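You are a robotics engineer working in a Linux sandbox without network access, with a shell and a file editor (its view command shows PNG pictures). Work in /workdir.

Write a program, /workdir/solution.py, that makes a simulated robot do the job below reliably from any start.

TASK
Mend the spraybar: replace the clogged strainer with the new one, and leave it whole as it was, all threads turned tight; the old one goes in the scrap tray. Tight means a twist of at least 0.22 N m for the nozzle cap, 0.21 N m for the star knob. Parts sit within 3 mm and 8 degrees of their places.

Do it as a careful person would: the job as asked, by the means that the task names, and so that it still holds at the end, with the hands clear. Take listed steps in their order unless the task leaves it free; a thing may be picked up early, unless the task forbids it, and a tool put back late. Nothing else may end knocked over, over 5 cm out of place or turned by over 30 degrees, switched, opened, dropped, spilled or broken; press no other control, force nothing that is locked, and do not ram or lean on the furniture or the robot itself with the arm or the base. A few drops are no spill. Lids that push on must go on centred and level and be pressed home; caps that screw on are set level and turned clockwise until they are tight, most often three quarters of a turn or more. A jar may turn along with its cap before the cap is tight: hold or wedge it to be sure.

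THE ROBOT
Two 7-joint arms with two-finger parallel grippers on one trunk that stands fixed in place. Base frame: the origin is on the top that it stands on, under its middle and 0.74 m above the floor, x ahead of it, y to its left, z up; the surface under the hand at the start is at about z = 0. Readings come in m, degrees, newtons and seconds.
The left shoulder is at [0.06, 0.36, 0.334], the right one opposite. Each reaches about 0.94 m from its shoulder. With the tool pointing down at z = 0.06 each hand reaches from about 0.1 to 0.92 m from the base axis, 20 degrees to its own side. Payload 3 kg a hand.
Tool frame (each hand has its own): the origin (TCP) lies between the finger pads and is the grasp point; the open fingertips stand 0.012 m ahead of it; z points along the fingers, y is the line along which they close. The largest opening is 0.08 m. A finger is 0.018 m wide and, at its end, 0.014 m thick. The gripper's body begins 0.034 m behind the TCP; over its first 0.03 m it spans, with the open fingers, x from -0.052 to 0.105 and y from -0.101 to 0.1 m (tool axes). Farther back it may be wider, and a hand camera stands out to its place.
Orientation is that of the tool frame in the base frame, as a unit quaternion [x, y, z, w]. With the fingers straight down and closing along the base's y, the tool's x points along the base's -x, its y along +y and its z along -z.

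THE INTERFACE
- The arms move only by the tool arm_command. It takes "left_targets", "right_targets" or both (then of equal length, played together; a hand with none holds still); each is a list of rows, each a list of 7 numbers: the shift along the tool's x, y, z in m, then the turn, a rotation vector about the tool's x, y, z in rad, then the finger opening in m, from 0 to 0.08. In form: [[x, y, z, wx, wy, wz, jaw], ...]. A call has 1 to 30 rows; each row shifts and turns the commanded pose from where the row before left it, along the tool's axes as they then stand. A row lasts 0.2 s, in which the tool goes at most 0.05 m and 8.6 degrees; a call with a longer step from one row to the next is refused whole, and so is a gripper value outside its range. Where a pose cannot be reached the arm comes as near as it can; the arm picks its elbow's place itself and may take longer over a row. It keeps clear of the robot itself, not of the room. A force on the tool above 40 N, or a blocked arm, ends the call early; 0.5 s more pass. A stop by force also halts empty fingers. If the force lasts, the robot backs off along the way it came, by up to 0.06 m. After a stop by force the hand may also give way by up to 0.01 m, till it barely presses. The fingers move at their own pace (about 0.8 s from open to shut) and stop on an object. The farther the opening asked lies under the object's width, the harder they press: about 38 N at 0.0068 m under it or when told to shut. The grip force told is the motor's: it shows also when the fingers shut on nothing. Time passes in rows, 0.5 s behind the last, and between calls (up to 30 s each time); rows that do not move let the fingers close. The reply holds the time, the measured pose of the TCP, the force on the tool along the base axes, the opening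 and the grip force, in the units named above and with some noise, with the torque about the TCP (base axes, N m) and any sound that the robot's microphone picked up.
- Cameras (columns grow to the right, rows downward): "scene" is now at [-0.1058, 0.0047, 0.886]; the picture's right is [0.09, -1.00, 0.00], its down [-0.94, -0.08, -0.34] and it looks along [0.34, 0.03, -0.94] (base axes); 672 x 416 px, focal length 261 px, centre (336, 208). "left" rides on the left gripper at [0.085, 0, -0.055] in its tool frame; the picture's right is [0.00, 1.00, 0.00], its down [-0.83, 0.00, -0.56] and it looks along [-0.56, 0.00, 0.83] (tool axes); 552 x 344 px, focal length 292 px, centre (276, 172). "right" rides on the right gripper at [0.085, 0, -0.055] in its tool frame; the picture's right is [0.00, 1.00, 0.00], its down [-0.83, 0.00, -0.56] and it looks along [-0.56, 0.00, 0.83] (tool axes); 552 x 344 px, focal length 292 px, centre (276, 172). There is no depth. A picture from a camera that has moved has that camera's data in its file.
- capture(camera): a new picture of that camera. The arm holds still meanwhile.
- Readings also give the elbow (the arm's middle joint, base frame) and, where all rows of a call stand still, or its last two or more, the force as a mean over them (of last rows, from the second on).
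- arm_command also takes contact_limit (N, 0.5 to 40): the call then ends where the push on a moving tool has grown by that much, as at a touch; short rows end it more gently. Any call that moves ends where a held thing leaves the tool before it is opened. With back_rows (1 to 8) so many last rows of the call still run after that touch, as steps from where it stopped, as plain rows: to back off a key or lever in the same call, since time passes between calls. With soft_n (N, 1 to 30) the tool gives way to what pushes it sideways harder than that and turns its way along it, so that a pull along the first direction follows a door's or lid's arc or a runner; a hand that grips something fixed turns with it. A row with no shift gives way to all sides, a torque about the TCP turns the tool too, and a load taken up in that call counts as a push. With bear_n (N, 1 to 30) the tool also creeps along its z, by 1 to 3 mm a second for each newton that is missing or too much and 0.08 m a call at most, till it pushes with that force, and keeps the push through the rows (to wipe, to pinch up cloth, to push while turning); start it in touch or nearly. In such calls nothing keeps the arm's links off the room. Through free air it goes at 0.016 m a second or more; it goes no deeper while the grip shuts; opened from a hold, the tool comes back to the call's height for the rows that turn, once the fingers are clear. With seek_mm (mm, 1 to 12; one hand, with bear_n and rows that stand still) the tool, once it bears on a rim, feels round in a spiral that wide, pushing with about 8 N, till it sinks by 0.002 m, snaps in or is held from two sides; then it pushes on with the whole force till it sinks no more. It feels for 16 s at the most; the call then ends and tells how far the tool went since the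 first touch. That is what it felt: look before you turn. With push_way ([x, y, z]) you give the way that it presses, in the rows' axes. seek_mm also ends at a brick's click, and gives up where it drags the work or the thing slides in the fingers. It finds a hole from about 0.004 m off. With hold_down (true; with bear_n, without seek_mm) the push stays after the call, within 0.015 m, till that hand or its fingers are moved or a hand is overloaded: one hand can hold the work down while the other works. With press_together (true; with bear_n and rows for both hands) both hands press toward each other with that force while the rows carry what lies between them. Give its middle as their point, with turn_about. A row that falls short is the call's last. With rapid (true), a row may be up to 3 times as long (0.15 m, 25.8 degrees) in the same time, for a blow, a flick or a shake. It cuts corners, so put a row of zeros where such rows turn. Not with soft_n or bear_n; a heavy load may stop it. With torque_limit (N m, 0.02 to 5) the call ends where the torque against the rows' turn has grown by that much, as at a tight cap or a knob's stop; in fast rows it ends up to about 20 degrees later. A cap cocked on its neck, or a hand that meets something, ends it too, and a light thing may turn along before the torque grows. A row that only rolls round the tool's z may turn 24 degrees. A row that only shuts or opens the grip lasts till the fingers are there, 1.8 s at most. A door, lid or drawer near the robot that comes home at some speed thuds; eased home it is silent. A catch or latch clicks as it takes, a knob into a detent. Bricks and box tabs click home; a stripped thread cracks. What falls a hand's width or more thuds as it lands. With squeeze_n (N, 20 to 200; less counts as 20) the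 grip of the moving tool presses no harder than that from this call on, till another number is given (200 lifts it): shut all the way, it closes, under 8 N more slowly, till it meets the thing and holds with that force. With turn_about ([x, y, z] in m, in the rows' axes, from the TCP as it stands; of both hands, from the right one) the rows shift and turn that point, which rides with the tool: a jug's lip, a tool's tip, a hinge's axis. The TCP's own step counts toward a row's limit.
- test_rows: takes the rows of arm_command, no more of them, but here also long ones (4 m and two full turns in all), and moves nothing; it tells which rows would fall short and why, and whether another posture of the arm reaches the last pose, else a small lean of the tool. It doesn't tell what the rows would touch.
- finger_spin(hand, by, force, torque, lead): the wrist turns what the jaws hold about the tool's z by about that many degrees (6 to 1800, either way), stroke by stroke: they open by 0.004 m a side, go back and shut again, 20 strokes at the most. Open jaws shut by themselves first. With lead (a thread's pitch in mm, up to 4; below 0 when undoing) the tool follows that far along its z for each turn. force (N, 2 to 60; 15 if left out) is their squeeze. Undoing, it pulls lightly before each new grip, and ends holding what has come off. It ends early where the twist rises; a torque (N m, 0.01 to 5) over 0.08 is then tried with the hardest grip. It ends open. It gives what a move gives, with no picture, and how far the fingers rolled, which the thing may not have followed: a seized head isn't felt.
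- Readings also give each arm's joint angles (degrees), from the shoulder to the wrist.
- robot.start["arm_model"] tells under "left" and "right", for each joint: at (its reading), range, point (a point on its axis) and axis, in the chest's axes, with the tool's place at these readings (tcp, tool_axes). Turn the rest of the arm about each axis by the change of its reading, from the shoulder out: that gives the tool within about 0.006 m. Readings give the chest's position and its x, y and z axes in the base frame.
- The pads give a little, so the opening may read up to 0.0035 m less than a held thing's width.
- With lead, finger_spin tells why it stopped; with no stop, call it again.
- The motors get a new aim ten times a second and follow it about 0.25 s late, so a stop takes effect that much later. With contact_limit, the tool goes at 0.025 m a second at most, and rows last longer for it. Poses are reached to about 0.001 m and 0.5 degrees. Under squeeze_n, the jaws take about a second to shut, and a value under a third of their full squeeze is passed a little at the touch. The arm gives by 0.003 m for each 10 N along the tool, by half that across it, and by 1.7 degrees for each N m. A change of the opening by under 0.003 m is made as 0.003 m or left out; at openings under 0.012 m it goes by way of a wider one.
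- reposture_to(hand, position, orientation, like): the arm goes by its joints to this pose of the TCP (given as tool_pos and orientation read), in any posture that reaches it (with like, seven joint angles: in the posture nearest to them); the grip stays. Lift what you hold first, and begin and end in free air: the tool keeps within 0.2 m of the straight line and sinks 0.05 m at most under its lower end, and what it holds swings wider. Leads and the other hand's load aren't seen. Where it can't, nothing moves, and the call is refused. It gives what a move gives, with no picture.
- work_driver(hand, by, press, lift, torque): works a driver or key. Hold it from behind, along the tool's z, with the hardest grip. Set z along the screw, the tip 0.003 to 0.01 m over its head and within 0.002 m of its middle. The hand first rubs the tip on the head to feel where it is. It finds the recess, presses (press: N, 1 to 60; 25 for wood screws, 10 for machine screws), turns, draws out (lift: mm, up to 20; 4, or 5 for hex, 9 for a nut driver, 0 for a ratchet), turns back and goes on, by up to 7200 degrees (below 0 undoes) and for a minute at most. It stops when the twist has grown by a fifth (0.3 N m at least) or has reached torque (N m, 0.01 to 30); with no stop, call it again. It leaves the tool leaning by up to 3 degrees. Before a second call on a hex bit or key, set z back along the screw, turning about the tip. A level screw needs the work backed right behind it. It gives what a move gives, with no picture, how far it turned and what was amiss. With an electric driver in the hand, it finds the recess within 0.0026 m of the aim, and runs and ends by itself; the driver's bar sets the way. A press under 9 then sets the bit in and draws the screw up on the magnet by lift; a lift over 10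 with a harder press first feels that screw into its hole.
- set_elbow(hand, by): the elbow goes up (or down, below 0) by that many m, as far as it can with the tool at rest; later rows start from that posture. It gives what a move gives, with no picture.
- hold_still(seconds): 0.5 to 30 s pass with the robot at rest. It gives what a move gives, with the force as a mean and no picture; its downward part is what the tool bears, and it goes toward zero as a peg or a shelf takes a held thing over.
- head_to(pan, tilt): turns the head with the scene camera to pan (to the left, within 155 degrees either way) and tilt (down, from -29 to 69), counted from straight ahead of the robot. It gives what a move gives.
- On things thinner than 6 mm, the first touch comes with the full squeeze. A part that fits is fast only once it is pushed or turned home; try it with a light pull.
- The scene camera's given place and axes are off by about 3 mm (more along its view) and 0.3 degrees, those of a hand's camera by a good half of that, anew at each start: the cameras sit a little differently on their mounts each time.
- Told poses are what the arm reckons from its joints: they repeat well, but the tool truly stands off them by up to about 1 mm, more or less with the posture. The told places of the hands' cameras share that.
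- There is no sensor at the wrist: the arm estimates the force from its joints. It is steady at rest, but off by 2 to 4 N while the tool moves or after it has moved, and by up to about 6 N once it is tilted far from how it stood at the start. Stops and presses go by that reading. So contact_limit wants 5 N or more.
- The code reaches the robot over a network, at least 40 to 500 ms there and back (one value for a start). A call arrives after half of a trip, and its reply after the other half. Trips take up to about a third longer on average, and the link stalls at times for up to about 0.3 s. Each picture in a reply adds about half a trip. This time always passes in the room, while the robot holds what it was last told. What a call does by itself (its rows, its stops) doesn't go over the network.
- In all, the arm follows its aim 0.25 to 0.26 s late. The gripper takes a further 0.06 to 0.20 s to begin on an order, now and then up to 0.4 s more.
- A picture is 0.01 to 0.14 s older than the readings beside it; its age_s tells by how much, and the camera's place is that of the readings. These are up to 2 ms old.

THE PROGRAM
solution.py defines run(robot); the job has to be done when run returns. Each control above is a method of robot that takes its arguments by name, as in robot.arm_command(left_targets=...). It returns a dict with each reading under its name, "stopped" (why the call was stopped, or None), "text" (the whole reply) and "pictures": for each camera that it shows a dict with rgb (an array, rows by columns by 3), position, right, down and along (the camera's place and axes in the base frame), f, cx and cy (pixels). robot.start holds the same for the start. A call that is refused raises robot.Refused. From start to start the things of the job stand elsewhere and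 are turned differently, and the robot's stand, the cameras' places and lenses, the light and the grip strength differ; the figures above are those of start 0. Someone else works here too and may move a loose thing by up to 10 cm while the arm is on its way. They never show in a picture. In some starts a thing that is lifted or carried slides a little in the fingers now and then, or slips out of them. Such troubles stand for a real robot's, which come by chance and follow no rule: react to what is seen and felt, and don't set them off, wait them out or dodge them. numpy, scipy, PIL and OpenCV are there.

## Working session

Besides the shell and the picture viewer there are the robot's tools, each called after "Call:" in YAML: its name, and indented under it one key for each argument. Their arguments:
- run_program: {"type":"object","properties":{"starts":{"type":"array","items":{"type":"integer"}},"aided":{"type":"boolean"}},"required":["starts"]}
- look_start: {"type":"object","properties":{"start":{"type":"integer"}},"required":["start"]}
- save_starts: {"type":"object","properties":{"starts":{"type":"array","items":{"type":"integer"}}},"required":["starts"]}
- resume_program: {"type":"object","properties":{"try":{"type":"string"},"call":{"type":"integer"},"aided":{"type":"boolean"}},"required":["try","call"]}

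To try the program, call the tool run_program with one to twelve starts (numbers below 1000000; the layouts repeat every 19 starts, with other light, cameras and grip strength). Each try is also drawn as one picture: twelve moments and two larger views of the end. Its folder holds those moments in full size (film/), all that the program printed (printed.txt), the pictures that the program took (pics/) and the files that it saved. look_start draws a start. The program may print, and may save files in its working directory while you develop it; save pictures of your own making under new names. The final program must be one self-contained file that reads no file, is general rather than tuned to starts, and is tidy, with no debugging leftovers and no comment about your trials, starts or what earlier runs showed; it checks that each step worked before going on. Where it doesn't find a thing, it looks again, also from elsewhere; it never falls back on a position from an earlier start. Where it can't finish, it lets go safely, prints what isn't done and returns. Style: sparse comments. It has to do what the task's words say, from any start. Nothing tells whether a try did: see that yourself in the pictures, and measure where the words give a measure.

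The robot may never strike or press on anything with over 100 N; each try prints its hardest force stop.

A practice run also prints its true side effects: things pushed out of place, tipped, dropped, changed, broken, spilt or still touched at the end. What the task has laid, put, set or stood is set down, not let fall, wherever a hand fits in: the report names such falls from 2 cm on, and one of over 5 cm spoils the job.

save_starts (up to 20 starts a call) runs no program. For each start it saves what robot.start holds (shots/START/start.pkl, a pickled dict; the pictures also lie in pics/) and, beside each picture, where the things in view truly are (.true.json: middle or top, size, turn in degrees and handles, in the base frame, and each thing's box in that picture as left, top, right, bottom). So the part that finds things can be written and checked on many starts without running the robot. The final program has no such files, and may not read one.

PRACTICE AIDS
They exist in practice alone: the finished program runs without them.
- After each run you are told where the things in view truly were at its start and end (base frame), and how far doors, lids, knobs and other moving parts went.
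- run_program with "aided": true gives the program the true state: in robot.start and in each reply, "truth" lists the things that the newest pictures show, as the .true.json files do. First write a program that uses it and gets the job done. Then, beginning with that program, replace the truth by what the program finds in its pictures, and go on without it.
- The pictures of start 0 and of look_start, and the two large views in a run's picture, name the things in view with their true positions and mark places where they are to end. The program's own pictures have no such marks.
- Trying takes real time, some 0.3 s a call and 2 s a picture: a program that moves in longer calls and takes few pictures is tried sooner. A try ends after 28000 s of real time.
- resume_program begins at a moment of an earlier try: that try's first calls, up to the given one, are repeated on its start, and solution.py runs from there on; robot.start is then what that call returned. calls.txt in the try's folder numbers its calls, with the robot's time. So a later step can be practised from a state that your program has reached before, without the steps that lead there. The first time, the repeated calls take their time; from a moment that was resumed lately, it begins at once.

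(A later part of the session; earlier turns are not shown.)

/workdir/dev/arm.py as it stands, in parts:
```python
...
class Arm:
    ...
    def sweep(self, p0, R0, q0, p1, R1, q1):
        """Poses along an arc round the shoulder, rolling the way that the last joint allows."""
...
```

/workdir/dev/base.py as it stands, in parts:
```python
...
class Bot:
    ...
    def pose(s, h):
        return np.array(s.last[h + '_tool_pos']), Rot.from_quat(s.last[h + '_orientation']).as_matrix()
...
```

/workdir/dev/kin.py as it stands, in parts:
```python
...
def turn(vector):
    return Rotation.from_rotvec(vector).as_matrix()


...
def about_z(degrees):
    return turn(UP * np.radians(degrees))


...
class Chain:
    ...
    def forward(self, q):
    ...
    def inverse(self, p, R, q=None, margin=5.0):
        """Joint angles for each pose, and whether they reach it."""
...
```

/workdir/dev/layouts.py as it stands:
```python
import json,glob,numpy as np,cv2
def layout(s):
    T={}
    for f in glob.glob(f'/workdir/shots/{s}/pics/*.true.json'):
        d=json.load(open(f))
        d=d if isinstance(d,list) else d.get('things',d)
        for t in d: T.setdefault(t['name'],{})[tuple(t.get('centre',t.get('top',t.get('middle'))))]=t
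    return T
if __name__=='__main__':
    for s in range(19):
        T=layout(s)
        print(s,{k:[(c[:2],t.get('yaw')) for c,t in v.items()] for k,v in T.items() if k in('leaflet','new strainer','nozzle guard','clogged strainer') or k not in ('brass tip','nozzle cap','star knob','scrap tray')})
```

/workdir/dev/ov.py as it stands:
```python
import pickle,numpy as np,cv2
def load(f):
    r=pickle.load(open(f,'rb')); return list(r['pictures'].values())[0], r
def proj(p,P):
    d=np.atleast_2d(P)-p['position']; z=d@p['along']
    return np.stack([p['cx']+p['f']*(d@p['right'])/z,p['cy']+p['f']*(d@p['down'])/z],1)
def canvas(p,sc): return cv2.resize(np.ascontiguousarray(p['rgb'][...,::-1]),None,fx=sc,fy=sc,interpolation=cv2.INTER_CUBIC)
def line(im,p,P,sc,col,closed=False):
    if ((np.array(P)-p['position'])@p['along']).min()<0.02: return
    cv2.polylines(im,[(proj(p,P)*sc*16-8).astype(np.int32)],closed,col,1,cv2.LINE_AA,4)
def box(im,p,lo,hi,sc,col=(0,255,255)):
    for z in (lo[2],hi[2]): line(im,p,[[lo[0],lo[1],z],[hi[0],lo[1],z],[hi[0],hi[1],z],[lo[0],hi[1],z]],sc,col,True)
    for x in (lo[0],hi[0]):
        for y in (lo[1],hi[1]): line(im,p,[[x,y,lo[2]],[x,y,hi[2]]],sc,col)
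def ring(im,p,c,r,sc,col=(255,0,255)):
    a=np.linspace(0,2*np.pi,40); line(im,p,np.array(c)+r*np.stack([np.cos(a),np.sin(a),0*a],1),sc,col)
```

```bash
cd /workdir && grep -v '^   !' runs/015_start4/printed.txt | sed 's/; the commanded pose is now the measured one//' | cut -c1-420 | head -32
```

```text
right grip [ 0.4909 -0.4208  0.0143] e [-0.1  0.2 -0.2] [0.  0.  0.4] [   7.   25.  -10.  146.   24.   10. -119.] F [-0.5  0.   1.1] T [0.03 0.01 0.17] op 0.0496 36.6 t 788.4 
right lifted [ 0.4911 -0.421   0.0645] e [0.1 0.  0. ] [0.  0.  0.4] [  13.   16.  -17.  148.   17.   17. -113.] F [ 1.9 -0.1 -0.6] T [ 0.01  0.14 -0.08] op 0.0496 35.9 t 791.1 
right over 0 0.002 [0.31   0.1021 0.1194] e [ 0.   0.1 -0.6] [-0.  -0.2 -0.4] [ 57.  17.   4. 132.  -2.  31. -26.] F [-0.3 -1.9 -2.2] T [ 0.15 -0.05 -0.02] op 0.0496 36.4 t 800.9 
[([0.309, 0.101, 0.112], -91.0, 0)]
right bear [0.3108 0.1021 0.0965] e [0. 0. 0.] [0. 0. 0.] [ 57.  20.   4. 132.  -3.  28. -26.] F [ 0.2 -2.8  5.9] T [0.24 0.13 0.18] op 0.0496 35.8 t 804.9 
[([0.31, 0.101, 0.089], -90.0, 0)]
right over 0.003 0 [0.3135 0.0998 0.1194] e [ 0.5 -0.2 -0.6] [ 0.2 -0.1 -0.1] [ 56.  16.   5. 133.  -2.  30. -27.] F [-0.2 -0.9 -3.7] T [-0.07  0.03  0.01] op 0.0496 35.8 t 811.0 
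[([0.312, 0.099, 0.112], -90.0, 0)]
right bear [0.3126 0.1008 0.0965] e [0. 0. 0.] [0. 0. 0.] [ 56.  20.   5. 132.  -3.  28. -26.] F [-4.1 -2.1  7. ] T [-0.36  0.17  0.04] op 0.0496 35.7 t 814.9 
[([0.312, 0.1, 0.089], -90.0, 0)]
right over 0 -0.004 [0.3093 0.0952 0.1205] e [-0.7 -0.8  0.5] [ 0.2 -0.1  0.3] [ 56.  16.   5. 134.  -3.  30. -27.] F [-1.2  0.7  0. ] T [-0.1  -0.14  0.11] op 0.0496 35.8 t 821.0 
[([0.309, 0.095, 0.113], -90.0, 0)]
right bear [0.3099 0.0964 0.1106] e [0. 0. 0.] [0. 0. 0.] [ 56.  17.   5. 134.  -3.  29. -27.] F [-1.1  0.2  5.8] T [-0.22 -0.11  0.1 ] op 0.0496 35.7 t 825.0 
[([0.309, 0.096, 0.103], -90.0, 0)]
right seek [0.311  0.0993 0.0963] e [0. 0. 0.] [0. 0. 0.] [ 57.  20.   4. 131.  -6.  32. -24.] F [ 1.3 -0.2 -1.4] T [-0.02  0.06  0.22] op 0.0496 36.4 t 829.9 ['the right tool went since the first touch: [0.0009, 0.003, -0.0141]', 'stopped in row 3 (right hand): it sank and bears again, or is held from two sides']
[([0.31, 0.098, 0.089], -90.0, 0)]
right over 0 0 [0.3105 0.1002 0.1205] e [0.5 0.2 0.5] [-0.4 -0.2  0.2] [ 56.  16.   6. 133.  -4.  32. -26.] F [-0.1 -2.8 -1.9] T [ 0.21 -0.01  0.02] op 0.0496 36.0 t 836.1 
[([0.31, 0.099, 0.113], -90.0, 2)]
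right bear [0.3105 0.0998 0.0962] e [0. 0. 0.] [0. 0. 0.] [ 56.  20.   5. 132.  -5.  29. -25.] F [ 1.8 -0.7  5.6] T [-0.35  0.11  0.09] op 0.0496 36.4 t 840.0 
[([0.31, 0.099, 0.089], -90.0, 0)]
[([0.31, 0.099, 0.089], -90.0, 0)]
right grip [0.443  0.1009 0.0165] e [ 1.  -0.1  0.5] [0.  0.2 0. ] [ 48.  39.   2. 114.  -3.  27. -38.] F [ 0.4  0.3 -0.3] T [-0.13  0.12 -0.06] op 0.0313 27.8 t 851.7 
[([0.312, 0.288, 0.119], 88.0, 0)]
right bear [0.3123 0.2877 0.1205] e [0. 0. 0.] [0. 0. 0.] [70. 40. -2. 92.  1. 48. 68.] F [-4.  -7.7  7.7] T [0.16 0.14 0.11] op 0.0313 27.9 t 863.0 
[([0.31, 0.288, 0.112], 91.0, 0)]
[([0.31, 0.289, 0.119], 91.0, 1)]
right bear [0.3127 0.2875 0.1208] e [0. 0. 0.] [0. 0. 0.] [70. 40. -1. 92.  1. 48. 68.] F [-0.1 -2.7  5.4] T [-0.01  0.16  0.12] op 0.0312 27.5 t 871.1 
[([0.31, 0.288, 0.112], 92.0, 0)]
[([0.308, 0.288, 0.119], 92.0, 0)]
right bear [0.3117 0.2877 0.1212] e [0. 0. 0.] [0. 0. 0.] [70. 40. -1. 92.  1. 48. 68.] F [ 3.9 -3.1  7. ] T [-0.04  0.33  0.26] op 0.0312 27.8 t 879.3 
[([0.31, 0.288, 0.112], 89.0, 0)]
right spin [0.3112 0.2877 0.1192] e [0. 0. 0.] [0. 0. 0.] [60. 41. 10. 91. -9. 50. 84.] F [-1.2 -2.  -0.1] T [ 0.19 -0.06  0.04] op 0.0483 0.1 t 947.4 ['fingers rolled: 910.0', 'strokes: 6']
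```

```bash
cd /workdir && cat > /tmp/t.py <<'E'
import sys,glob; sys.path.insert(0,'/workdir/dev')
from ov import *
def wb(rgb):
    x=rgb[:240:3,::3].reshape(-1,3).astype(float)+1
    x=x[(x.min(1)>40)&(x.max(1)<235)]
    r=np.log(x/x[:,1:2]); m=np.median(r,0)
    for _ in range(3): m=np.median(r[np.abs(r-m).max(1)<0.08],0)
    return np.exp(-m)
def sample(p,g,P,rad=1):
    uv=proj(p,np.array(P))[0]; u,v=int(uv[0]),int(uv[1])
    if not(3<u<548 and 3<v<250): return None
    c=p['rgb'][v-rad:v+rad+1,u-rad:u+rad+1].reshape(-1,3).mean(0)*g
    h=cv2.cvtColor(np.float32(c[None,None]/255),cv2.COLOR_RGB2HSV)[0,0]
    return '%3d/%.2f/%.2f'%(h[0],h[1],h[2])
bars={0:(.21,0),2:(.31,.1),3:(.21,.05),9:(.26,.1),10:(.26,.1),11:(.26,.1)}
for s,b in bars.items():
    o=np.array([*b,0])
    for f in ['01_survey','03_survey','05_knob','07_knob','09_knob','11_knob']:
        p,r=load(f'runs/012_start{s}/snap{f}.pkl'); g=wb(p['rgb']); out=[]
        T={t['name']:t for t in r['truth']}
        sg=-1 if f<'08' and 'knob' in f else 1
        for n,P in(('ring',o+[0.006,sg*.188,.114]),('black',o+[0.011,sg*.188,.114]),('tip',o+[0.003,sg*.135,.101]),('guard',o+[0,sg*.16,.096]),('tray',o+[0,-.335,.004]),('block',o+[0.015,.28,.03]),('blue',np.array(T['new strainer']['centre'])+[0.007,0,.017] if 'new strainer' in T else None),('table',o+[-.07,sg*.1,0])):
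            if P is not None:
                v=sample(p,g,P,0 if 'survey' in f else 1)
                if v: out.append(n+' '+v)
        print(s,f,g.round(2),' '.join(out))
E
python /tmp/t.py
```

```text
0 01_survey [0.95 1.   1.14] ring  42/0.50/0.78 black 313/0.05/0.24 tip  41/0.53/0.72 guard 242/0.03/0.75 tray 358/0.60/0.54 block  27/0.43/0.39 blue 221/0.58/0.60 table 118/0.00/0.54
0 03_survey [1.02 1.   1.08] ring  40/0.50/0.81 black  44/0.24/0.27 tip  41/0.54/0.76 guard 261/0.03/0.79 block  24/0.44/0.47 blue 219/0.57/0.80 table  70/0.01/0.55
0 05_knob [1.02 1.   1.08] tip  39/0.56/0.35 guard 318/0.00/0.52 tray   1/0.72/0.49
0 07_knob [1.02 1.   1.09] ring  37/0.73/0.24 black  37/0.30/0.30 tip  41/0.60/0.46 guard 239/0.03/0.64 tray 358/0.65/0.51 table 223/0.04/0.63
0 09_knob [0.96 1.   1.14] tip  38/0.71/0.37 guard 238/0.03/0.63 block  26/0.45/0.38
0 11_knob [0.95 1.   1.14] ring  41/0.52/0.70 black 236/0.10/0.21 tip  39/0.67/0.44 guard 228/0.04/0.56 block  25/0.35/0.34 table 235/0.02/0.48
2 01_survey [0.98 1.   1.09] ring  40/0.68/0.40 black  41/0.48/0.55 tip  40/0.67/0.52 guard 228/0.02/0.76 tray   0/0.69/0.58 block  24/0.43/0.43 table 246/0.02/0.57
2 03_survey [0.99 1.   1.09] ring  41/0.51/0.74 black  36/0.16/0.28 tip  40/0.60/0.65 guard 232/0.02/0.83 tray 359/0.68/0.69 block  24/0.43/0.49 blue 218/0.67/0.85 table 277/0.01/0.63
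2 05_knob [0.99 1.   1.1 ] tip  42/0.57/0.61 guard 285/0.01/0.50 tray   0/0.71/0.64 table 211/0.00/0.44
2 07_knob [0.99 1.   1.12] ring  43/0.57/0.64 black 223/0.15/0.20 tip  40/0.65/0.51 guard 217/0.03/0.50 tray 357/0.62/0.64 table  40/0.84/0.17
2 09_knob [0.98 1.   1.1 ] tip  40/0.69/0.27 guard 210/0.01/0.49 block  25/0.44/0.34 table  13/0.01/0.42
2 11_knob [0.98 1.   1.09] ring  41/0.58/0.50 black 223/0.12/0.16 tip  40/0.63/0.45 guard 261/0.01/0.50 block  22/0.35/0.37 blue 217/0.71/0.78 table 266/0.00/0.41
3 01_survey [0.94 1.   1.17] ring  63/0.23/0.88 black  50/0.13/0.41 tip  53/0.21/0.87 guard 220/0.07/0.94 tray   0/0.70/0.60 block  25/0.43/0.50 blue 219/0.67/0.85 table 219/0.03/0.64
3 03_survey [0.98 1.   1.15] ring  50/0.36/0.36 black  20/0.08/0.22 tip  43/0.44/0.61 guard 246/0.04/0.83 block  25/0.38/0.51 blue 221/0.43/0.38 table 245/0.01/0.55
3 05_knob [0.98 1.   1.15] tip  42/0.70/0.32 guard 246/0.01/0.39 tray   1/0.70/0.59
3 07_knob [0.98 1.   1.16] ring  42/0.51/0.68 black 221/0.13/0.20 tip  42/0.62/0.47 guard 267/0.02/0.55 tray 359/0.66/0.71 table 222/0.02/0.49
3 09_knob [0.94 1.   1.18] tip  41/0.71/0.26 guard 243/0.02/0.38 block  26/0.46/0.34
3 11_knob [0.94 1.   1.18] ring  44/0.52/0.57 black 286/0.03/0.18 tip  41/0.67/0.36 guard 236/0.03/0.48 block  23/0.36/0.37 table 273/0.01/0.38
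9 01_survey [0.91 1.   1.18] ring  39/0.85/0.24 black  41/0.33/0.71 tip  42/0.71/0.61 guard 220/0.05/0.90 tray   0/0.69/0.63 block  26/0.44/0.48 blue 218/0.81/0.65 table 235/0.02/0.63
9 03_survey [0.95 1.   1.12] ring  42/0.57/0.58 black  33/0.32/0.42 tip  40/0.54/0.76 guard 227/0.03/0.78 tray   0/0.71/0.66 block  23/0.40/0.48 blue 219/0.72/0.77 table 280/0.02/0.58
9 05_knob [0.95 1.   1.13] tip  42/0.63/0.40 guard 217/0.02/0.48 tray   1/0.74/0.61 table  32/0.02/0.36
9 07_knob [0.95 1.   1.14] ring  44/0.54/0.68 black 224/0.13/0.20 tip  40/0.75/0.29 guard 217/0.04/0.48 tray 359/0.68/0.57 table 255/0.03/0.41
9 09_knob [0.91 1.   1.18] tip  41/0.64/0.36 guard 212/0.03/0.58 block  25/0.44/0.42
9 11_knob [0.91 1.   1.19] ring  43/0.57/0.58 black 237/0.10/0.18 tip  40/0.70/0.41 guard 229/0.03/0.50 block  22/0.37/0.39 blue 219/0.69/0.48 table 231/0.04/0.42
10 01_survey [0.97 1.   1.08] ring  42/0.51/0.72 black  31/0.20/0.31 tip  39/0.41/0.70 guard 221/0.04/0.83 tray 359/0.68/0.65 block  23/0.43/0.48 blue 218/0.63/0.88 table 242/0.01/0.63
10 03_survey [0.96 1.   1.11] ring  41/0.37/0.87 black 258/0.06/0.32 tip  42/0.52/0.74 guard 229/0.03/0.84 tray   0/0.68/0.69 block  27/0.39/0.49 blue 220/0.55/0.84 table 186/0.01/0.63
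10 05_knob [0.95 1.   1.12] tip  41/0.51/0.33 guard  42/0.00/0.41 tray   0/0.71/0.61 table  24/0.01/0.39
10 07_knob [0.95 1.   1.13] ring  33/0.84/0.15 black  38/0.35/0.34 tip  41/0.69/0.31 guard 246/0.03/0.50 tray 359/0.66/0.64 table  40/0.79/0.18
10 09_knob [0.97 1.   1.09] tip  41/0.70/0.31 guard 238/0.03/0.53 block  26/0.45/0.36 blue 219/0.71/0.63
10 11_knob [0.97 1.   1.09] ring  35/0.25/0.25 black 227/0.13/0.18 tip  40/0.67/0.44 guard 224/0.04/0.51 block  23/0.37/0.41 blue 215/0.02/0.37 table 233/0.02/0.42
11 01_survey [1.01 1.   1.06] ring  41/0.47/0.85 black 256/0.03/0.29 tip  43/0.40/1.01 guard 246/0.03/0.90 tray 359/0.65/0.66 block  24/0.01/0.53 blue 225/0.09/0.80 table 218/0.01/0.66
11 03_survey [1.02 1.   1.08] ring  45/0.46/0.95 black  37/0.16/0.36 tip  46/0.64/0.72 guard 240/0.02/0.89 tray 359/0.67/0.64 block 269/0.01/0.66 blue 221/0.46/0.78 table 308/0.01/0.65
11 05_knob [1.02 1.   1.09] tip  42/0.63/0.39 guard 248/0.00/0.42 tray   0/0.72/0.55 table  48/0.02/0.35
11 07_knob [1.02 1.   1.1 ] ring  42/0.60/0.42 black  38/0.32/0.24 tip  41/0.66/0.32 guard 247/0.01/0.41 tray 358/0.63/0.61 table  38/0.76/0.13
11 09_knob [1.01 1.   1.07] tip  40/0.65/0.44 guard 204/0.01/0.52 block  83/0.01/0.45 blue 217/0.73/0.86
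11 11_knob [1.01 1.   1.07] ring  38/0.48/0.43 black 225/0.10/0.18 tip  40/0.64/0.38 guard 252/0.01/0.50 block 228/0.02/0.59 blue 221/0.07/0.43 table  23/0.01/0.46
```

```bash
cd /workdir && cat > dev/view.py <<'E'


# Hue range in degrees and least saturation, after balancing on the grey bench.
COLOURS = {
    'red': (-14, 9, 0.40),
    'orange': (9, 27, 0.62),
    'wood': (14, 33, 0.24),
    'brown': (5, 33, 0.16),
    'gold': (33, 66, 0.27),
    'blue': (200, 238, 0.33),
}


class View:
    """One picture with its camera; `mount` corrects the camera's told place and turn."""

    def __init__(self, picture, gain=None, mount=np.zeros(6)):
        rgb = np.asarray(picture['rgb'], np.float32)
        self.gain = self.balance(rgb) if gain is None else gain
        self.rgb = cv2.GaussianBlur(rgb, (0, 0), 0.7) * np.float32(self.gain / 255)
        self.hue, _, self.value = cv2.split(cv2.cvtColor(self.rgb, cv2.COLOR_RGB2HSV))
        self.saturation = (self.value - self.rgb.min(2)) / (self.value + 0.03)
        self.f = picture['f']
        self.centre = np.array([picture['cx'], picture['cy']]) - 0.5
        self.told_at = np.array(picture['position'], float)
        self.told_axes = Rotation.from_matrix(
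            np.array([picture['right'], picture['down'], picture['along']]).T).as_matrix()
        self.remount(mount)

    @staticmethod
    def balance(rgb):
        pixels = rgb[::3, ::3].reshape(-1, 3) + 1.0
        pixels = pixels[(pixels.min(1) > 30) & (pixels.max(1) < 235)]
        ratios = np.log(pixels / pixels[:, 1:2])
        grey = np.median(ratios, 0)
        for _ in range(3):
            grey = np.median(ratios[np.abs(ratios - grey).max(1) < 0.08], 0)
        return np.exp(-grey)

    def remount(self, mount):
        self.at = self.told_at + self.told_axes @ mount[:3]
        self.axes = self.told_axes @ turn(mount[3:])

    def project(self, points):
        seen = (np.asarray(points) - self.at) @ self.axes
        return self.centre + self.f * seen[..., :2] / np.maximum(seen[..., 2:], 1e-3)

    def on_level(self, pixels, z):
        flat = (np.asarray(pixels, float) - self.centre) / self.f
        rays = np.concatenate([flat, np.ones_like(flat[..., :1])], -1) @ self.axes.T
        return self.at + rays * (z - self.at[2]) / np.minimum(rays[..., 2:], -1e-3)

    def inside(self, pixels, border=2):
        return ((pixels >= border) & (pixels <= np.array(self.hue.shape[::-1]) - 1 - border)).all(-1)

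    def sample(self, image, points):
        """The image's values where the points fall, and which of them are in the picture."""
        pixels = self.project(points)
        u, v = (np.clip(np.rint(pixels[..., k]), 0, self.hue.shape[1 - k] - 1).astype(int) for k in (0, 1))
        return image[v, u], self.inside(pixels)

    def mask(self, colour):
        low, high, least = COLOURS[colour]
        return ((self.hue - low) % 360 < high - low) & (self.saturation > least)

    def blobs(self, mask, least=12):
        """Outlines of the mask's patches, as pixels."""
        closed = cv2.morphologyEx(mask.astype(np.uint8), cv2.MORPH_CLOSE, np.ones((3, 3), np.uint8))
        outlines = cv2.findContours(closed, cv2.RETR_EXTERNAL, cv2.CHAIN_APPROX_NONE)[0]
        return [o[:, 0].astype(float) for o in outlines if cv2.contourArea(o) >= least]
E
cat dev/kin.py dev/view.py > /tmp/v.py; cat > /tmp/t.py <<'E'
import sys,glob; sys.path.insert(0,'/workdir/dev'); sys.path.insert(0,'/tmp')
from ov import load
from v import *
np.set_printoptions(precision=2,suppress=True,linewidth=200)
def ring(v,guess):
    best=None
    for o in v.blobs(v.mask('gold')):
        P=v.on_level(o,.114)[:,:2]
        c=(P.max(0)+P.min(0))/2
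        if np.linalg.norm(c-guess[:2])<0.012:
            A=np.c_[2*P,np.ones(len(P))]; s=np.linalg.lstsq(A,(P**2).sum(1),rcond=None)[0]
            r=np.linalg.norm(P-s[:2],axis=1)
            return np.array([*s[:2],.114]),r.mean(),r.std()
bars={0:(.21,0),2:(.31,.1),3:(.21,.05),9:(.26,.1),10:(.26,.1),11:(.26,.1)}
for s,b in bars.items():
    for sg,ns in((-1,(4,5,6,7)),(1,(8,9,10,11))):
        k=np.array([b[0],b[1]+sg*.188,.114]); V=[];px=[];raw=[];rad=[]
        for n in ns:
            p,r=load(f'runs/012_start{s}/snap{n:02d}_knob.pkl'); v=View(p); c,r,sd=ring(v,k)
            V.append(v); px.append(v.project(c)); raw.append((c-k)[:2]*1e3); rad.append((r*1e3,sd*1e3))
        def res(x):
            out=[]
            for v,u in zip(V,px):
                v.remount(x[:6]); out.append((v.project([x[6],x[7],.114])-u)/0.7)
            return np.r_[np.concatenate(out),x[:3]/.002,x[3:6]/.003]
        f=least_squares(res,np.r_[np.zeros(6),k[:2]],x_scale=.001)
        print(s,sg,'raw',np.array(raw).round(1).tolist(),'r',np.array(rad)[:,0].round(1),'mount',f.x[:3]*1e3,np.degrees(f.x[3:6]),'knob',(f.x[6:]-k[:2])*1e3,'res %.1f'%(np.abs(f.fun[:8]).max()*.7))
E
python /tmp/t.py
```

```text
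0 -1 raw [[-0.8, 0.1], [-1.5, 0.5], [-0.1, 2.5], [2.5, 0.9]] r [8.4 8.4 8.6 8.4] mount [ 0.41  1.07 -1.05] [-0.    0.03  0.02] knob [0.39 0.66] res 0.4
0 1 raw [[-0.1, 0.1], [0.0, -0.1], [-0.6, 0.8], [-1.2, 0.6]] r [8.6 8.7 8.9 8.6] mount [ 0.3  -0.42 -0.2 ] [ 0.01 -0.01 -0.01] knob [-0.71  0.25] res 0.4
2 -1 raw [[0.3, -2.1], [-0.0, -2.2], [-1.2, -1.3], [-0.2, -0.1]] r [8.5 8.6 8.4 8.4] mount [ 1.04 -0.11 -0.6 ] [ 0.01  0.01 -0.01] knob [-0.12 -1.11] res 0.2
2 1 raw [[1.6, -0.4], [1.1, -0.1], [0.7, -0.3], [0.4, 0.3]] r [8.5 8.7 8.6 8.5] mount [ 0.1  -0.44 -1.44] [0.04 0.03 0.02] knob [ 0.69 -0.05] res 0.8
3 -1 raw [[-0.2, 3.0], [-0.3, 2.4], [1.8, 1.4], [1.1, -0.7]] r [8.6 8.7 8.5 8.5] mount [-1.38  0.47 -0.03] [-0.01 -0.09 -0.04] knob [0.3  0.93] res 0.8
3 1 raw [[-0.5, -0.9], [-0.6, -0.7], [2.4, -1.4], [1.6, 0.6]] r [8.6 8.8 7.7 8.6] mount [0.78 1.04 0.91] [-0.04 -0.01 -0.01] knob [ 0.99 -0.03] res 1.4
9 -1 raw [[0.2, -1.7], [1.6, -1.6], [0.3, -2.2], [-0.1, -1.3]] r [8.7 9.1 9.  8.9] mount [ 0.26 -0.09  1.98] [-0.03  0.    0.  ] knob [ 0.56 -1.42] res 0.5
9 1 raw [[1.8, 1.1], [2.3, 1.4], [-0.5, 1.3], [-0.3, -1.1]] r [8.6 8.8 8.8 8.6] mount [-1.17 -0.8   0.28] [0.01 0.01 0.02] knob [0.87 0.07] res 0.3
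10 -1 raw [[-1.5, 1.3], [-2.1, 1.0], [1.1, 2.4], [2.8, -1.2]] r [8.4 8.5 8.3 8.3] mount [-1.19  1.43 -0.75] [-0.01 -0.05 -0.02] knob [ 0.24 -0.07] res 0.4
10 1 raw [[1.9, -2.2], [2.1, -2.2], [1.2, 1.7], [-2.9, 1.2]] r [8.6 8.9 8.9 8.7] mount [ 1.71 -1.6  -0.39] [ 0.04  0.02 -0.01] knob [-0.4  -0.51] res 0.4
11 -1 raw [[0.3, 0.4], [-0.3, 0.6], [1.4, 1.6], [2.1, -0.7]] r [8.6 8.7 8.4 8.5] mount [-0.69  0.65 -0.99] [0.01 0.01 0.02] knob [ 0.94 -0.02] res 0.5
11 1 raw [[0.5, 1.4], [0.3, 1.6], [-0.1, 0.1], [1.4, 0.1]] r [8.5 8.5 8.5 8.4] mount [-0.82  0.26 -0.53] [0.01 0.01 0.02] knob [0.77 0.79] res 0.3
```

```bash
cd /workdir && grep -rh -i "test_rows\|would\|fall short" runs/*/printed.txt | cut -c1-330 | sort | uniq | head -12; cat > /tmp/t.py <<'E'
import sys; sys.path.insert(0,'/workdir/dev')
from ov import *
T=[]
for f in ['012_start0/snap01_survey','012_start3/snap03_survey','012_start0/snap06_knob','012_start11/snap03_survey']:
    p,r=load('runs/'+f+'.pkl'); sc=1.7; im=canvas(p,sc)
    for s in(1,-1):
        for z in (0,.14): ring(im,p,[.06,.36*s,z],.072,sc)
        box(im,p,[-.09,.36*s-.098,0],[.07,.36*s+.098,.03],sc)
    box(im,p,[-.05,-.045,0],[.08,.045,.13],sc,(0,255,0))
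    for t in r['truth']:
        if t['name']=='leaflet':
            a=np.radians(t['yaw']); u=np.array([np.cos(a),np.sin(a),0]); v=np.array([-u[1],u[0],0]); c=np.array([*t['centre'][:2],0])
            line(im,p,[c-.21*u-.0965*v,c+.21*u-.0965*v,c+.21*u+.0375*v+[0,0,.265],c-.21*u+.0375*v+[0,0,.265]],sc,(0,0,255),True)
            line(im,p,[c-.21*u-.0965*v,c+.21*u-.0965*v,c+.21*u+.0965*v,c-.21*u+.0965*v],sc,(255,0,0),True)
    T.append(im)
cv2.imwrite('/tmp/m.png',np.vstack([np.hstack(T[i:i+2]) for i in (0,2)]))
E
python /tmp/t.py
```

```text
      ["right hand out of reach, approached as far as the arm can: row 1 (row 1: the arm would meet the robot's body; short by 0.007 m and 0.0 degrees)"]
      ["right hand out of reach, approached as far as the arm can: row 14 (row 14: the arm would meet the robot's body; short by 0.017 m and 0.0 degrees)"]
      ['right hand out of reach, approached as far as the arm can: row 1 (row 1: the arm would meet the other arm; short by 0.032 m and 5.0 degrees)', 'stops so far: 1, the hardest at 40 N']
      ['right hand out of reach, approached as far as the arm can: row 3 (row 3: the arm would meet the other arm; short by 0.021 m and 0.0 degrees)', 'stops so far: 1, the hardest at 40 N']
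      ['right hand out of reach, approached as far as the arm can: row 3 (row 3: the arm would meet the other arm; short by 0.033 m and 0.0 degrees)']
```

View /tmp/m.png

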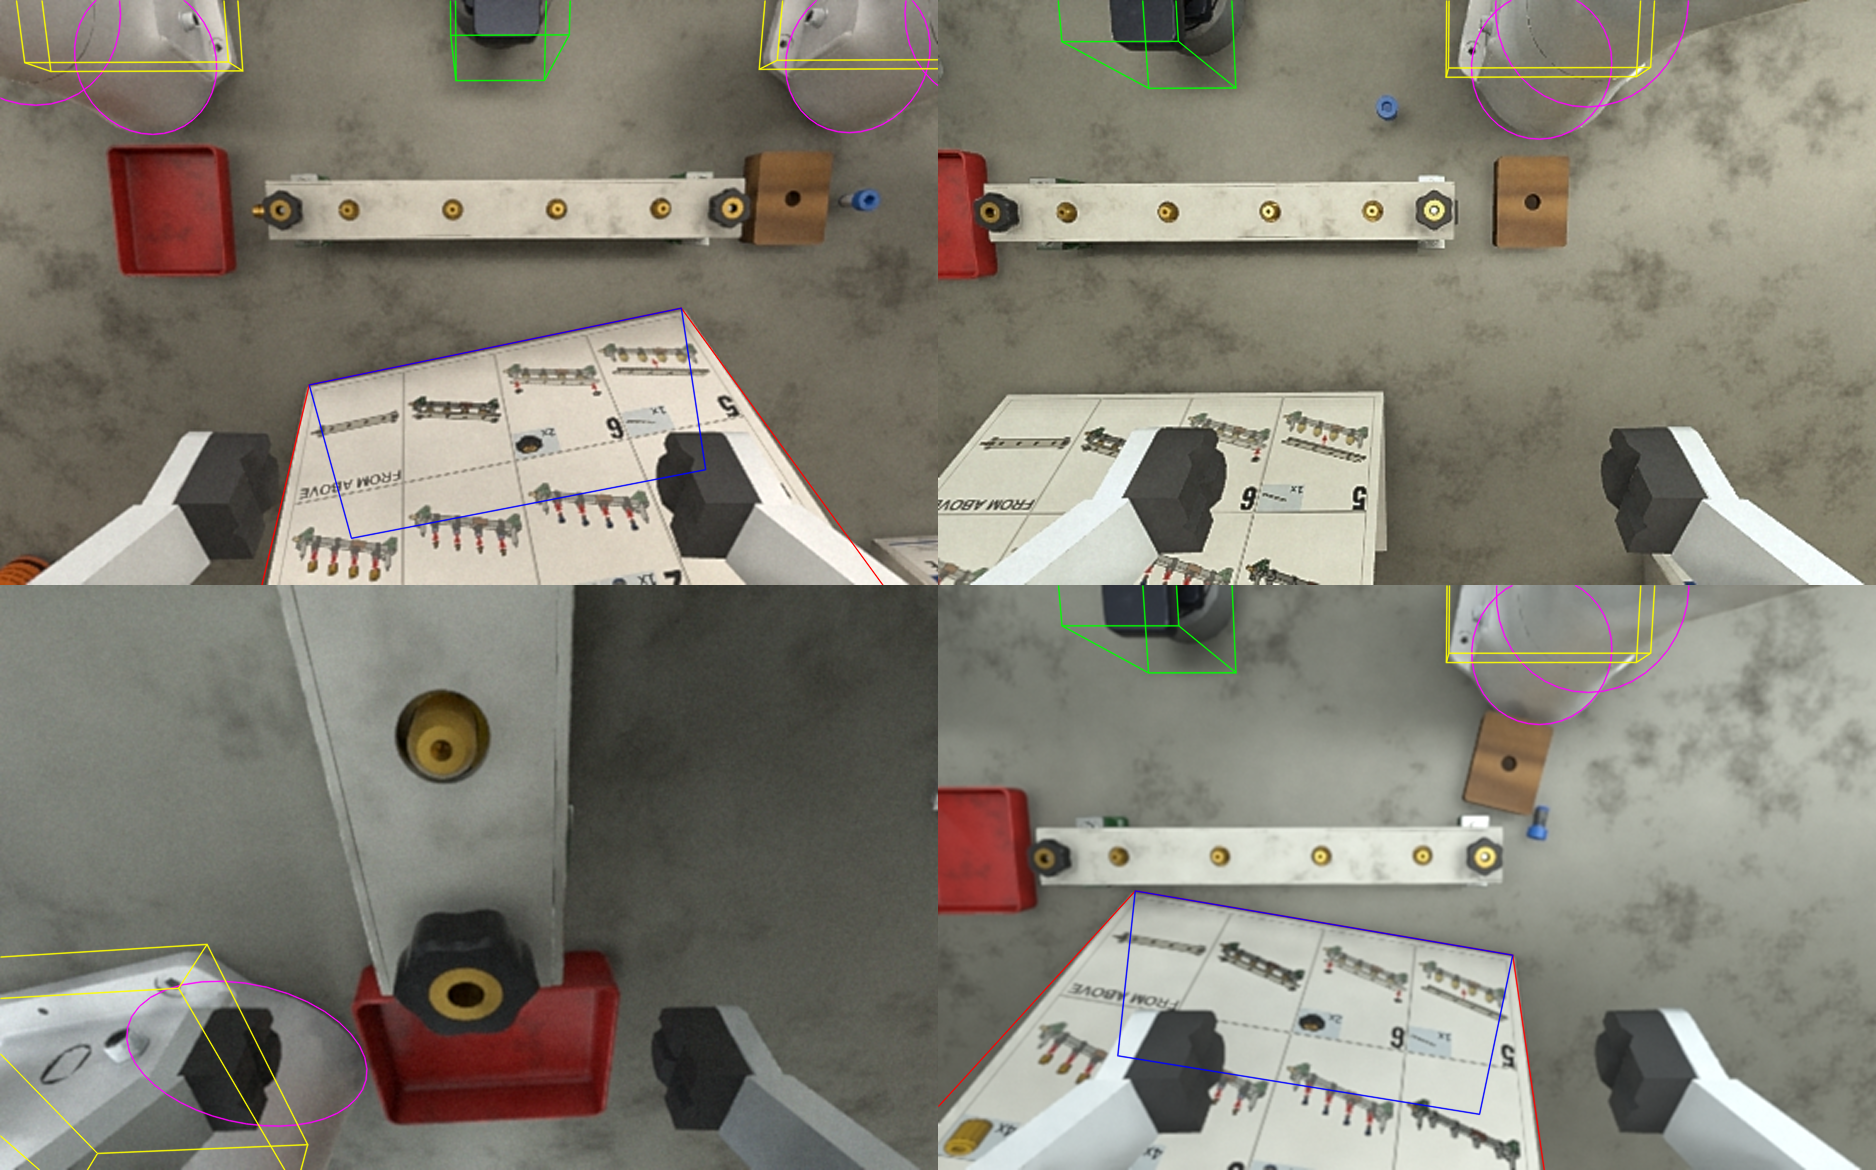

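```bash
cd /workdir && cat > dev/parts.py <<'E'


@dataclass(frozen=True)
class Kind:
    """The shape of a part; heights count along its axis from its foot."""
    height: float
    radius: float
    colour: str
    rings: tuple        # (height, radius) of the circles that outline its coloured portion
    grip: float         # height of the TCP in an upright grip
    width: float        # between the jaws
    entry: float        # how far above its seat it first meets the bar
    lying: tuple = ()   # slope of its axis and height of its foot when it lies on its side
    pitch: float = 0.0  # mm a turn
    travel: float = 0.0  # along its thread
    length: float = 0.0


KNOB = Kind(0.018, 0.016, 'gold', ((0.018, 0.008),), 0.016, 0.031, 0.010, (0, 0.015), 1.25, 0.007)
CAP = Kind(0.029, 0.017, 'gold', ((0.0, 0.017), (0.025, 0.017), (0.029, 0.013)), 0.022, 0.034, 0.041,
           (0, 0.017), 3.0, 0.008)
TIP = Kind(0.024, 0.0105, 'gold', ((0.0, 0.004), (0.005, 0.0105), (0.008, 0.0105), (0.021, 0.0063), (0.024, 0.0045)),
           0.0215, 0.0125, 0.005, (-15, 0.012))
STRAINER = Kind(0.034, 0.0105, 'blue', ((0.026, 0.0105), (0.034, 0.0105)), 0.0385, 0.021, 0.026, (10, 0.006))
CLOGGED = replace(STRAINER, colour='brown')
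GUARD = Kind(0.013, 0.025, '', (), 0.0138, 0.05, 0.012, length=0.412)

STUDS = np.array([-0.188, 0.188])
NOZZLES = np.array([-0.135, -0.045, 0.045, 0.135])
SEAT_Z = {KNOB: 0.096, GUARD: 0.083, CAP: 0.061, TIP: 0.078, STRAINER: 0.049, CLOGGED: 0.049}


def circle(radius, z=0.0, count=24):
    angles = np.arange(count) * 2 * np.pi / count
    return np.stack([radius * np.cos(angles), radius * np.sin(angles), np.full(count, z)], 1)


def lattice(*ranges):
    return np.stack(np.meshgrid(*ranges, indexing='ij'), -1).reshape(-1, len(ranges))


class Part:
    """A part of the job: where its foot is, how it is turned, and where it belongs."""

    def __init__(self, name, kind, seat=None, axes=np.eye(3)):
        self.name, self.kind = name, kind
        self.seat, self.foot, self.axes = seat, seat, axes
        self.mounted = seat is not None
        if kind.length:
            half = np.array([kind.length / 2, kind.radius])
            self.skin = lattice(np.linspace(-half[0], half[0], 25), [-half[1], 0, half[1]], [0.0])
        else:
            half = np.array([kind.radius, kind.radius])
            self.skin = np.vstack([circle(kind.radius, z, 8) for z in (0.0, kind.height)])
            self.outline = np.vstack([circle(r, z) for z, r in kind.rings])
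        self.half = np.array([*half, kind.height / 2])

    @property
    def middle(self):
        return self.foot + self.axes[:, 2] * self.kind.height / 2

    @property
    def upright(self):
        return self.axes[2, 2] > 0.95

    def box(self):
        return self.middle, self.axes, self.half
E
cat > dev/room.py <<'E'


HAND = np.vstack([
    lattice([-0.02, 0, 0.02], np.linspace(-0.102, 0.102, 15), [-0.034]),
    lattice([-0.032, 0.032], np.linspace(-0.102, 0.102, 11), [-0.06, -0.1]),
    lattice([-0.054, -0.037], np.linspace(-0.03, 0.03, 5), [-0.038, -0.095]),
    lattice([0.05, 0.075, 0.093, 0.112], [-0.02, 0, 0.02], [-0.046, -0.09]),
    circle(0.088, -0.11, 12), circle(0.088, -0.155, 12)])


def fingers(opening):
    tips = lattice([-0.009, 0.009], [opening / 2, opening / 2 + 0.014], [0.012, 0.0, -0.012])
    shanks = lattice([-0.0105, 0.0105], [opening / 2 + 0.026], [-0.028])
    one = np.vstack([tips, shanks])
    return np.vstack([one, one * [1, -1, 1]])


def span(low, high, origin=np.zeros(3), axes=np.eye(3)):
    """A box (middle, axes, half sizes) from two corners given in a frame."""
    low, high = np.array(low, float), np.array(high, float)
    return origin + axes @ (low + high) / 2, axes, (high - low) / 2


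class Room:
    """Boxes round everything that the arms have to keep clear of."""

    def __init__(self, hubs):
        self.things = {'mast': [span((-0.06, -0.048, 0), (0.058, 0.048, 0.14)),
                                span((-0.06, -0.035, 0), (0.03, 0.035, 1.0))]}
        self.bases = {}
        for name, hub in hubs.items():
            foot = hub * [1, 1, 0]
            self.things[name] = [span((-0.15, -0.098, 0), (0.012, 0.098, 0.06), foot)] + [
                span((-0.068, -0.029, 0), (0.068, 0.029, 0.2), foot, about_z(a)) for a in (0, 45, 90, 135)]
            self.bases[name] = span((-0.09, -0.09, 0.2), (0.08, 0.09, 0.43), foot)
        self.parts = []

    def add_bar(self, origin, axes):
        """The bar's frame has x along it, toward the left, and y toward the robot."""
        def box(x, half_x, half_y, top):
            return span((x - half_x, -half_y, 0), (x + half_x, half_y, top), origin, axes)
        self.things['bar'] = [box(-0.015, 0.228, 0.012, 0.051)] + [
            part for x in STUDS for part in (box(x, 0.015, 0.038, 0.056), box(x, 0.008, 0.008, 0.106))]
        self.things['necks'] = [box(x, 0.013, 0.016, 0.075) for x in NOZZLES]
        self.things['nozzles'] = [part for x in NOZZLES for part in (box(x, 0.017, 0.017, 0.09), box(x, 0.007, 0.007, 0.102))]
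        # Behind the bar: stock at the back of the bench, the wall, and the shelf with its brackets.
        self.things['back'] = [span((-2, -1, 0), (2, -0.36, 0.21), origin, axes),
                               span((-2, -1, 0), (2, -0.52, 2), origin, axes),
                               span((-2, -1, 0.66), (2, -0.32, 2), origin, axes),
                               span((-2, -1, 0.57), (2, -0.42, 2), origin, axes)]

    def boxes(self, arm=None, without=()):
        boxes = [box for name, group in self.things.items() if name not in without for box in group]
        boxes += [box for name, box in self.bases.items() if name != arm]
        return boxes + [part.box() for part in self.parts if part.foot is not None and part not in without]

    @staticmethod
    def distance(points, boxes, beyond=0.1):
        """From each point to the nearest box, up to `beyond`."""
        flat = points.reshape(-1, 3).astype(np.float32)
        nearest = np.full(len(flat), beyond, np.float32)
        corners = np.array([flat.min(0), flat.max(0)])
        for middle, axes, half in boxes:
            extent = np.abs(axes) @ half + beyond
            if (corners[0] > middle + extent).any() or (corners[1] < middle - extent).any():
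                continue
            out = np.abs((flat - np.float32(middle)) @ np.float32(axes)) - np.float32(half)
            np.maximum(out, 0, out=out)
            np.minimum(nearest, np.sqrt(np.einsum('ij,ij->i', out, out)), out=nearest)
        return nearest.reshape(points.shape[:-1])

    def clearance(self, p, R, points, boxes):
        """Of tool-frame points at each pose."""
        placed = p[:, None] + points @ R.transpose(0, 2, 1)
        return self.distance(placed, boxes, 0.04).min(1)

    def strain(self, arm, p, R, q=None):
        """Joint angles for each pose and a cost, which is infinite where the arm can't go."""
        chain = arm.chain
        q, good = chain.inverse(p, R, q)
        joints = chain.forward(q)[2]
        share = np.linspace(0, 1, 6)[:, None, None]
        links = np.concatenate([joints[:, 3] + share * (joints[:, 5] - joints[:, 3]), joints[None, :, 6]])
        boxes = [box for name in ('back', 'leaflet', 'mast') for box in self.things.get(name, ())]
        boxes += [box for name, box in self.bases.items() if name != arm.name]
        good &= self.distance(links, boxes).min(0) > 0.065
        slack = np.minimum(q - chain.low, chain.high - q)
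        cost = np.maximum(0, 18 - slack).sum(1) / 26 + (np.abs(q[:, 4]) + np.abs(q[:, 2])) / 200
        return q, np.where(good, cost, np.inf)

    def route(self, arm, p1, R1, q1, points, boxes, floor):
        """Poses from the arm's to (p1, R1) that pass over everything, no higher than need be."""
        p0, R0 = arm.told
        poses = [(p0, R0)] + arm.sweep(p0, R0, arm.q, p1, R1, q1)
        p, R = (np.array(v) for v in zip(*poses))
        lowest = -(points @ R[:, 2, :, None])[..., 0].min(1)
        p[:, 2] = lowest + floor
        if floor > 0.03:
            p[:, 2] = np.maximum(p[:, 2], min(p0[2], p1[2]))
        waiting = np.arange(len(p))
        while len(waiting):
            if p[:, 2].max() > 0.37:
                return None
            waiting = waiting[self.clearance(p[waiting], R[waiting], points, boxes) < 0.016]
            p[waiting, 2] += 0.008
        z = np.r_[p0[2], p[:, 2], p1[2]]
        z = np.maximum(np.maximum(z[:-2], z[1:-1]), z[2:])
        steps = np.arange(len(z))
        p[:, 2] = (z - 0.035 * np.abs(steps[:, None] - steps)).max(1)
        if not np.isfinite(self.strain(arm, p, R)[1]).all():
            return None
        return [(p[0], R[0])] * 2 + list(zip(p[1:], R[1:])) + [(p[-1], R[-1]), (p1, R1)]
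E
python - <<'E'
import sys; sys.path.insert(0,'/workdir/dev')
from layouts import *
print(layout(11)['new strainer'])
import pickle
s=pickle.load(open('/workdir/shots/0/start.pkl','rb'))
for k,v in s['arm_model']['right'].items(): print(k,v)
E
```

```text
{(0.233, 0.361, 0.009): {'name': 'new strainer', 'centre': [0.233, 0.361, 0.009], 'size': [0.021, 0.021, 0.034], 'yaw': 89.0, 'tilt': 82, 'foot_top_z': [-0.008, 0.026]}}
at [2.04, -4.22, -1.97, 127.59, -0.21, 56.6, 0.12]
range [[-164.0, 164.0], [-99.0, 99.0], [-164.0, 164.0], [6.0, 174.0], [-164.0, 164.0], [-33.0, 179.0], [-209.0, 119.0]]
point [[0.06, -0.36, 0.0], [0.06, -0.36, 0.0], [0.0368, -0.3608, 0.3152], [0.1191, -0.3607, 0.3212], [0.4851, -0.3599, 0.1789], [0.4851, -0.3599, 0.1789], [0.5732, -0.3596, 0.0719]]
axis [[0.0, 0.0, 1.0], [-0.0356, 0.9994, 0.0], [-0.0735, -0.0026, 0.9973], [-0.0014, 1.0, 0.0025], [0.8351, 0.0025, -0.5501], [-0.0034, 1.0, -0.0005], [0.0004, -0.0005, -1.0]]
slides [False, False, False, False, False, False, False]
tcp [0.5732, -0.3597, -0.0281]
tool_axes [[-1.0, -0.0013, -0.0004], [-0.0013, 1.0, -0.0005], [0.0004, -0.0005, -1.0]]
```

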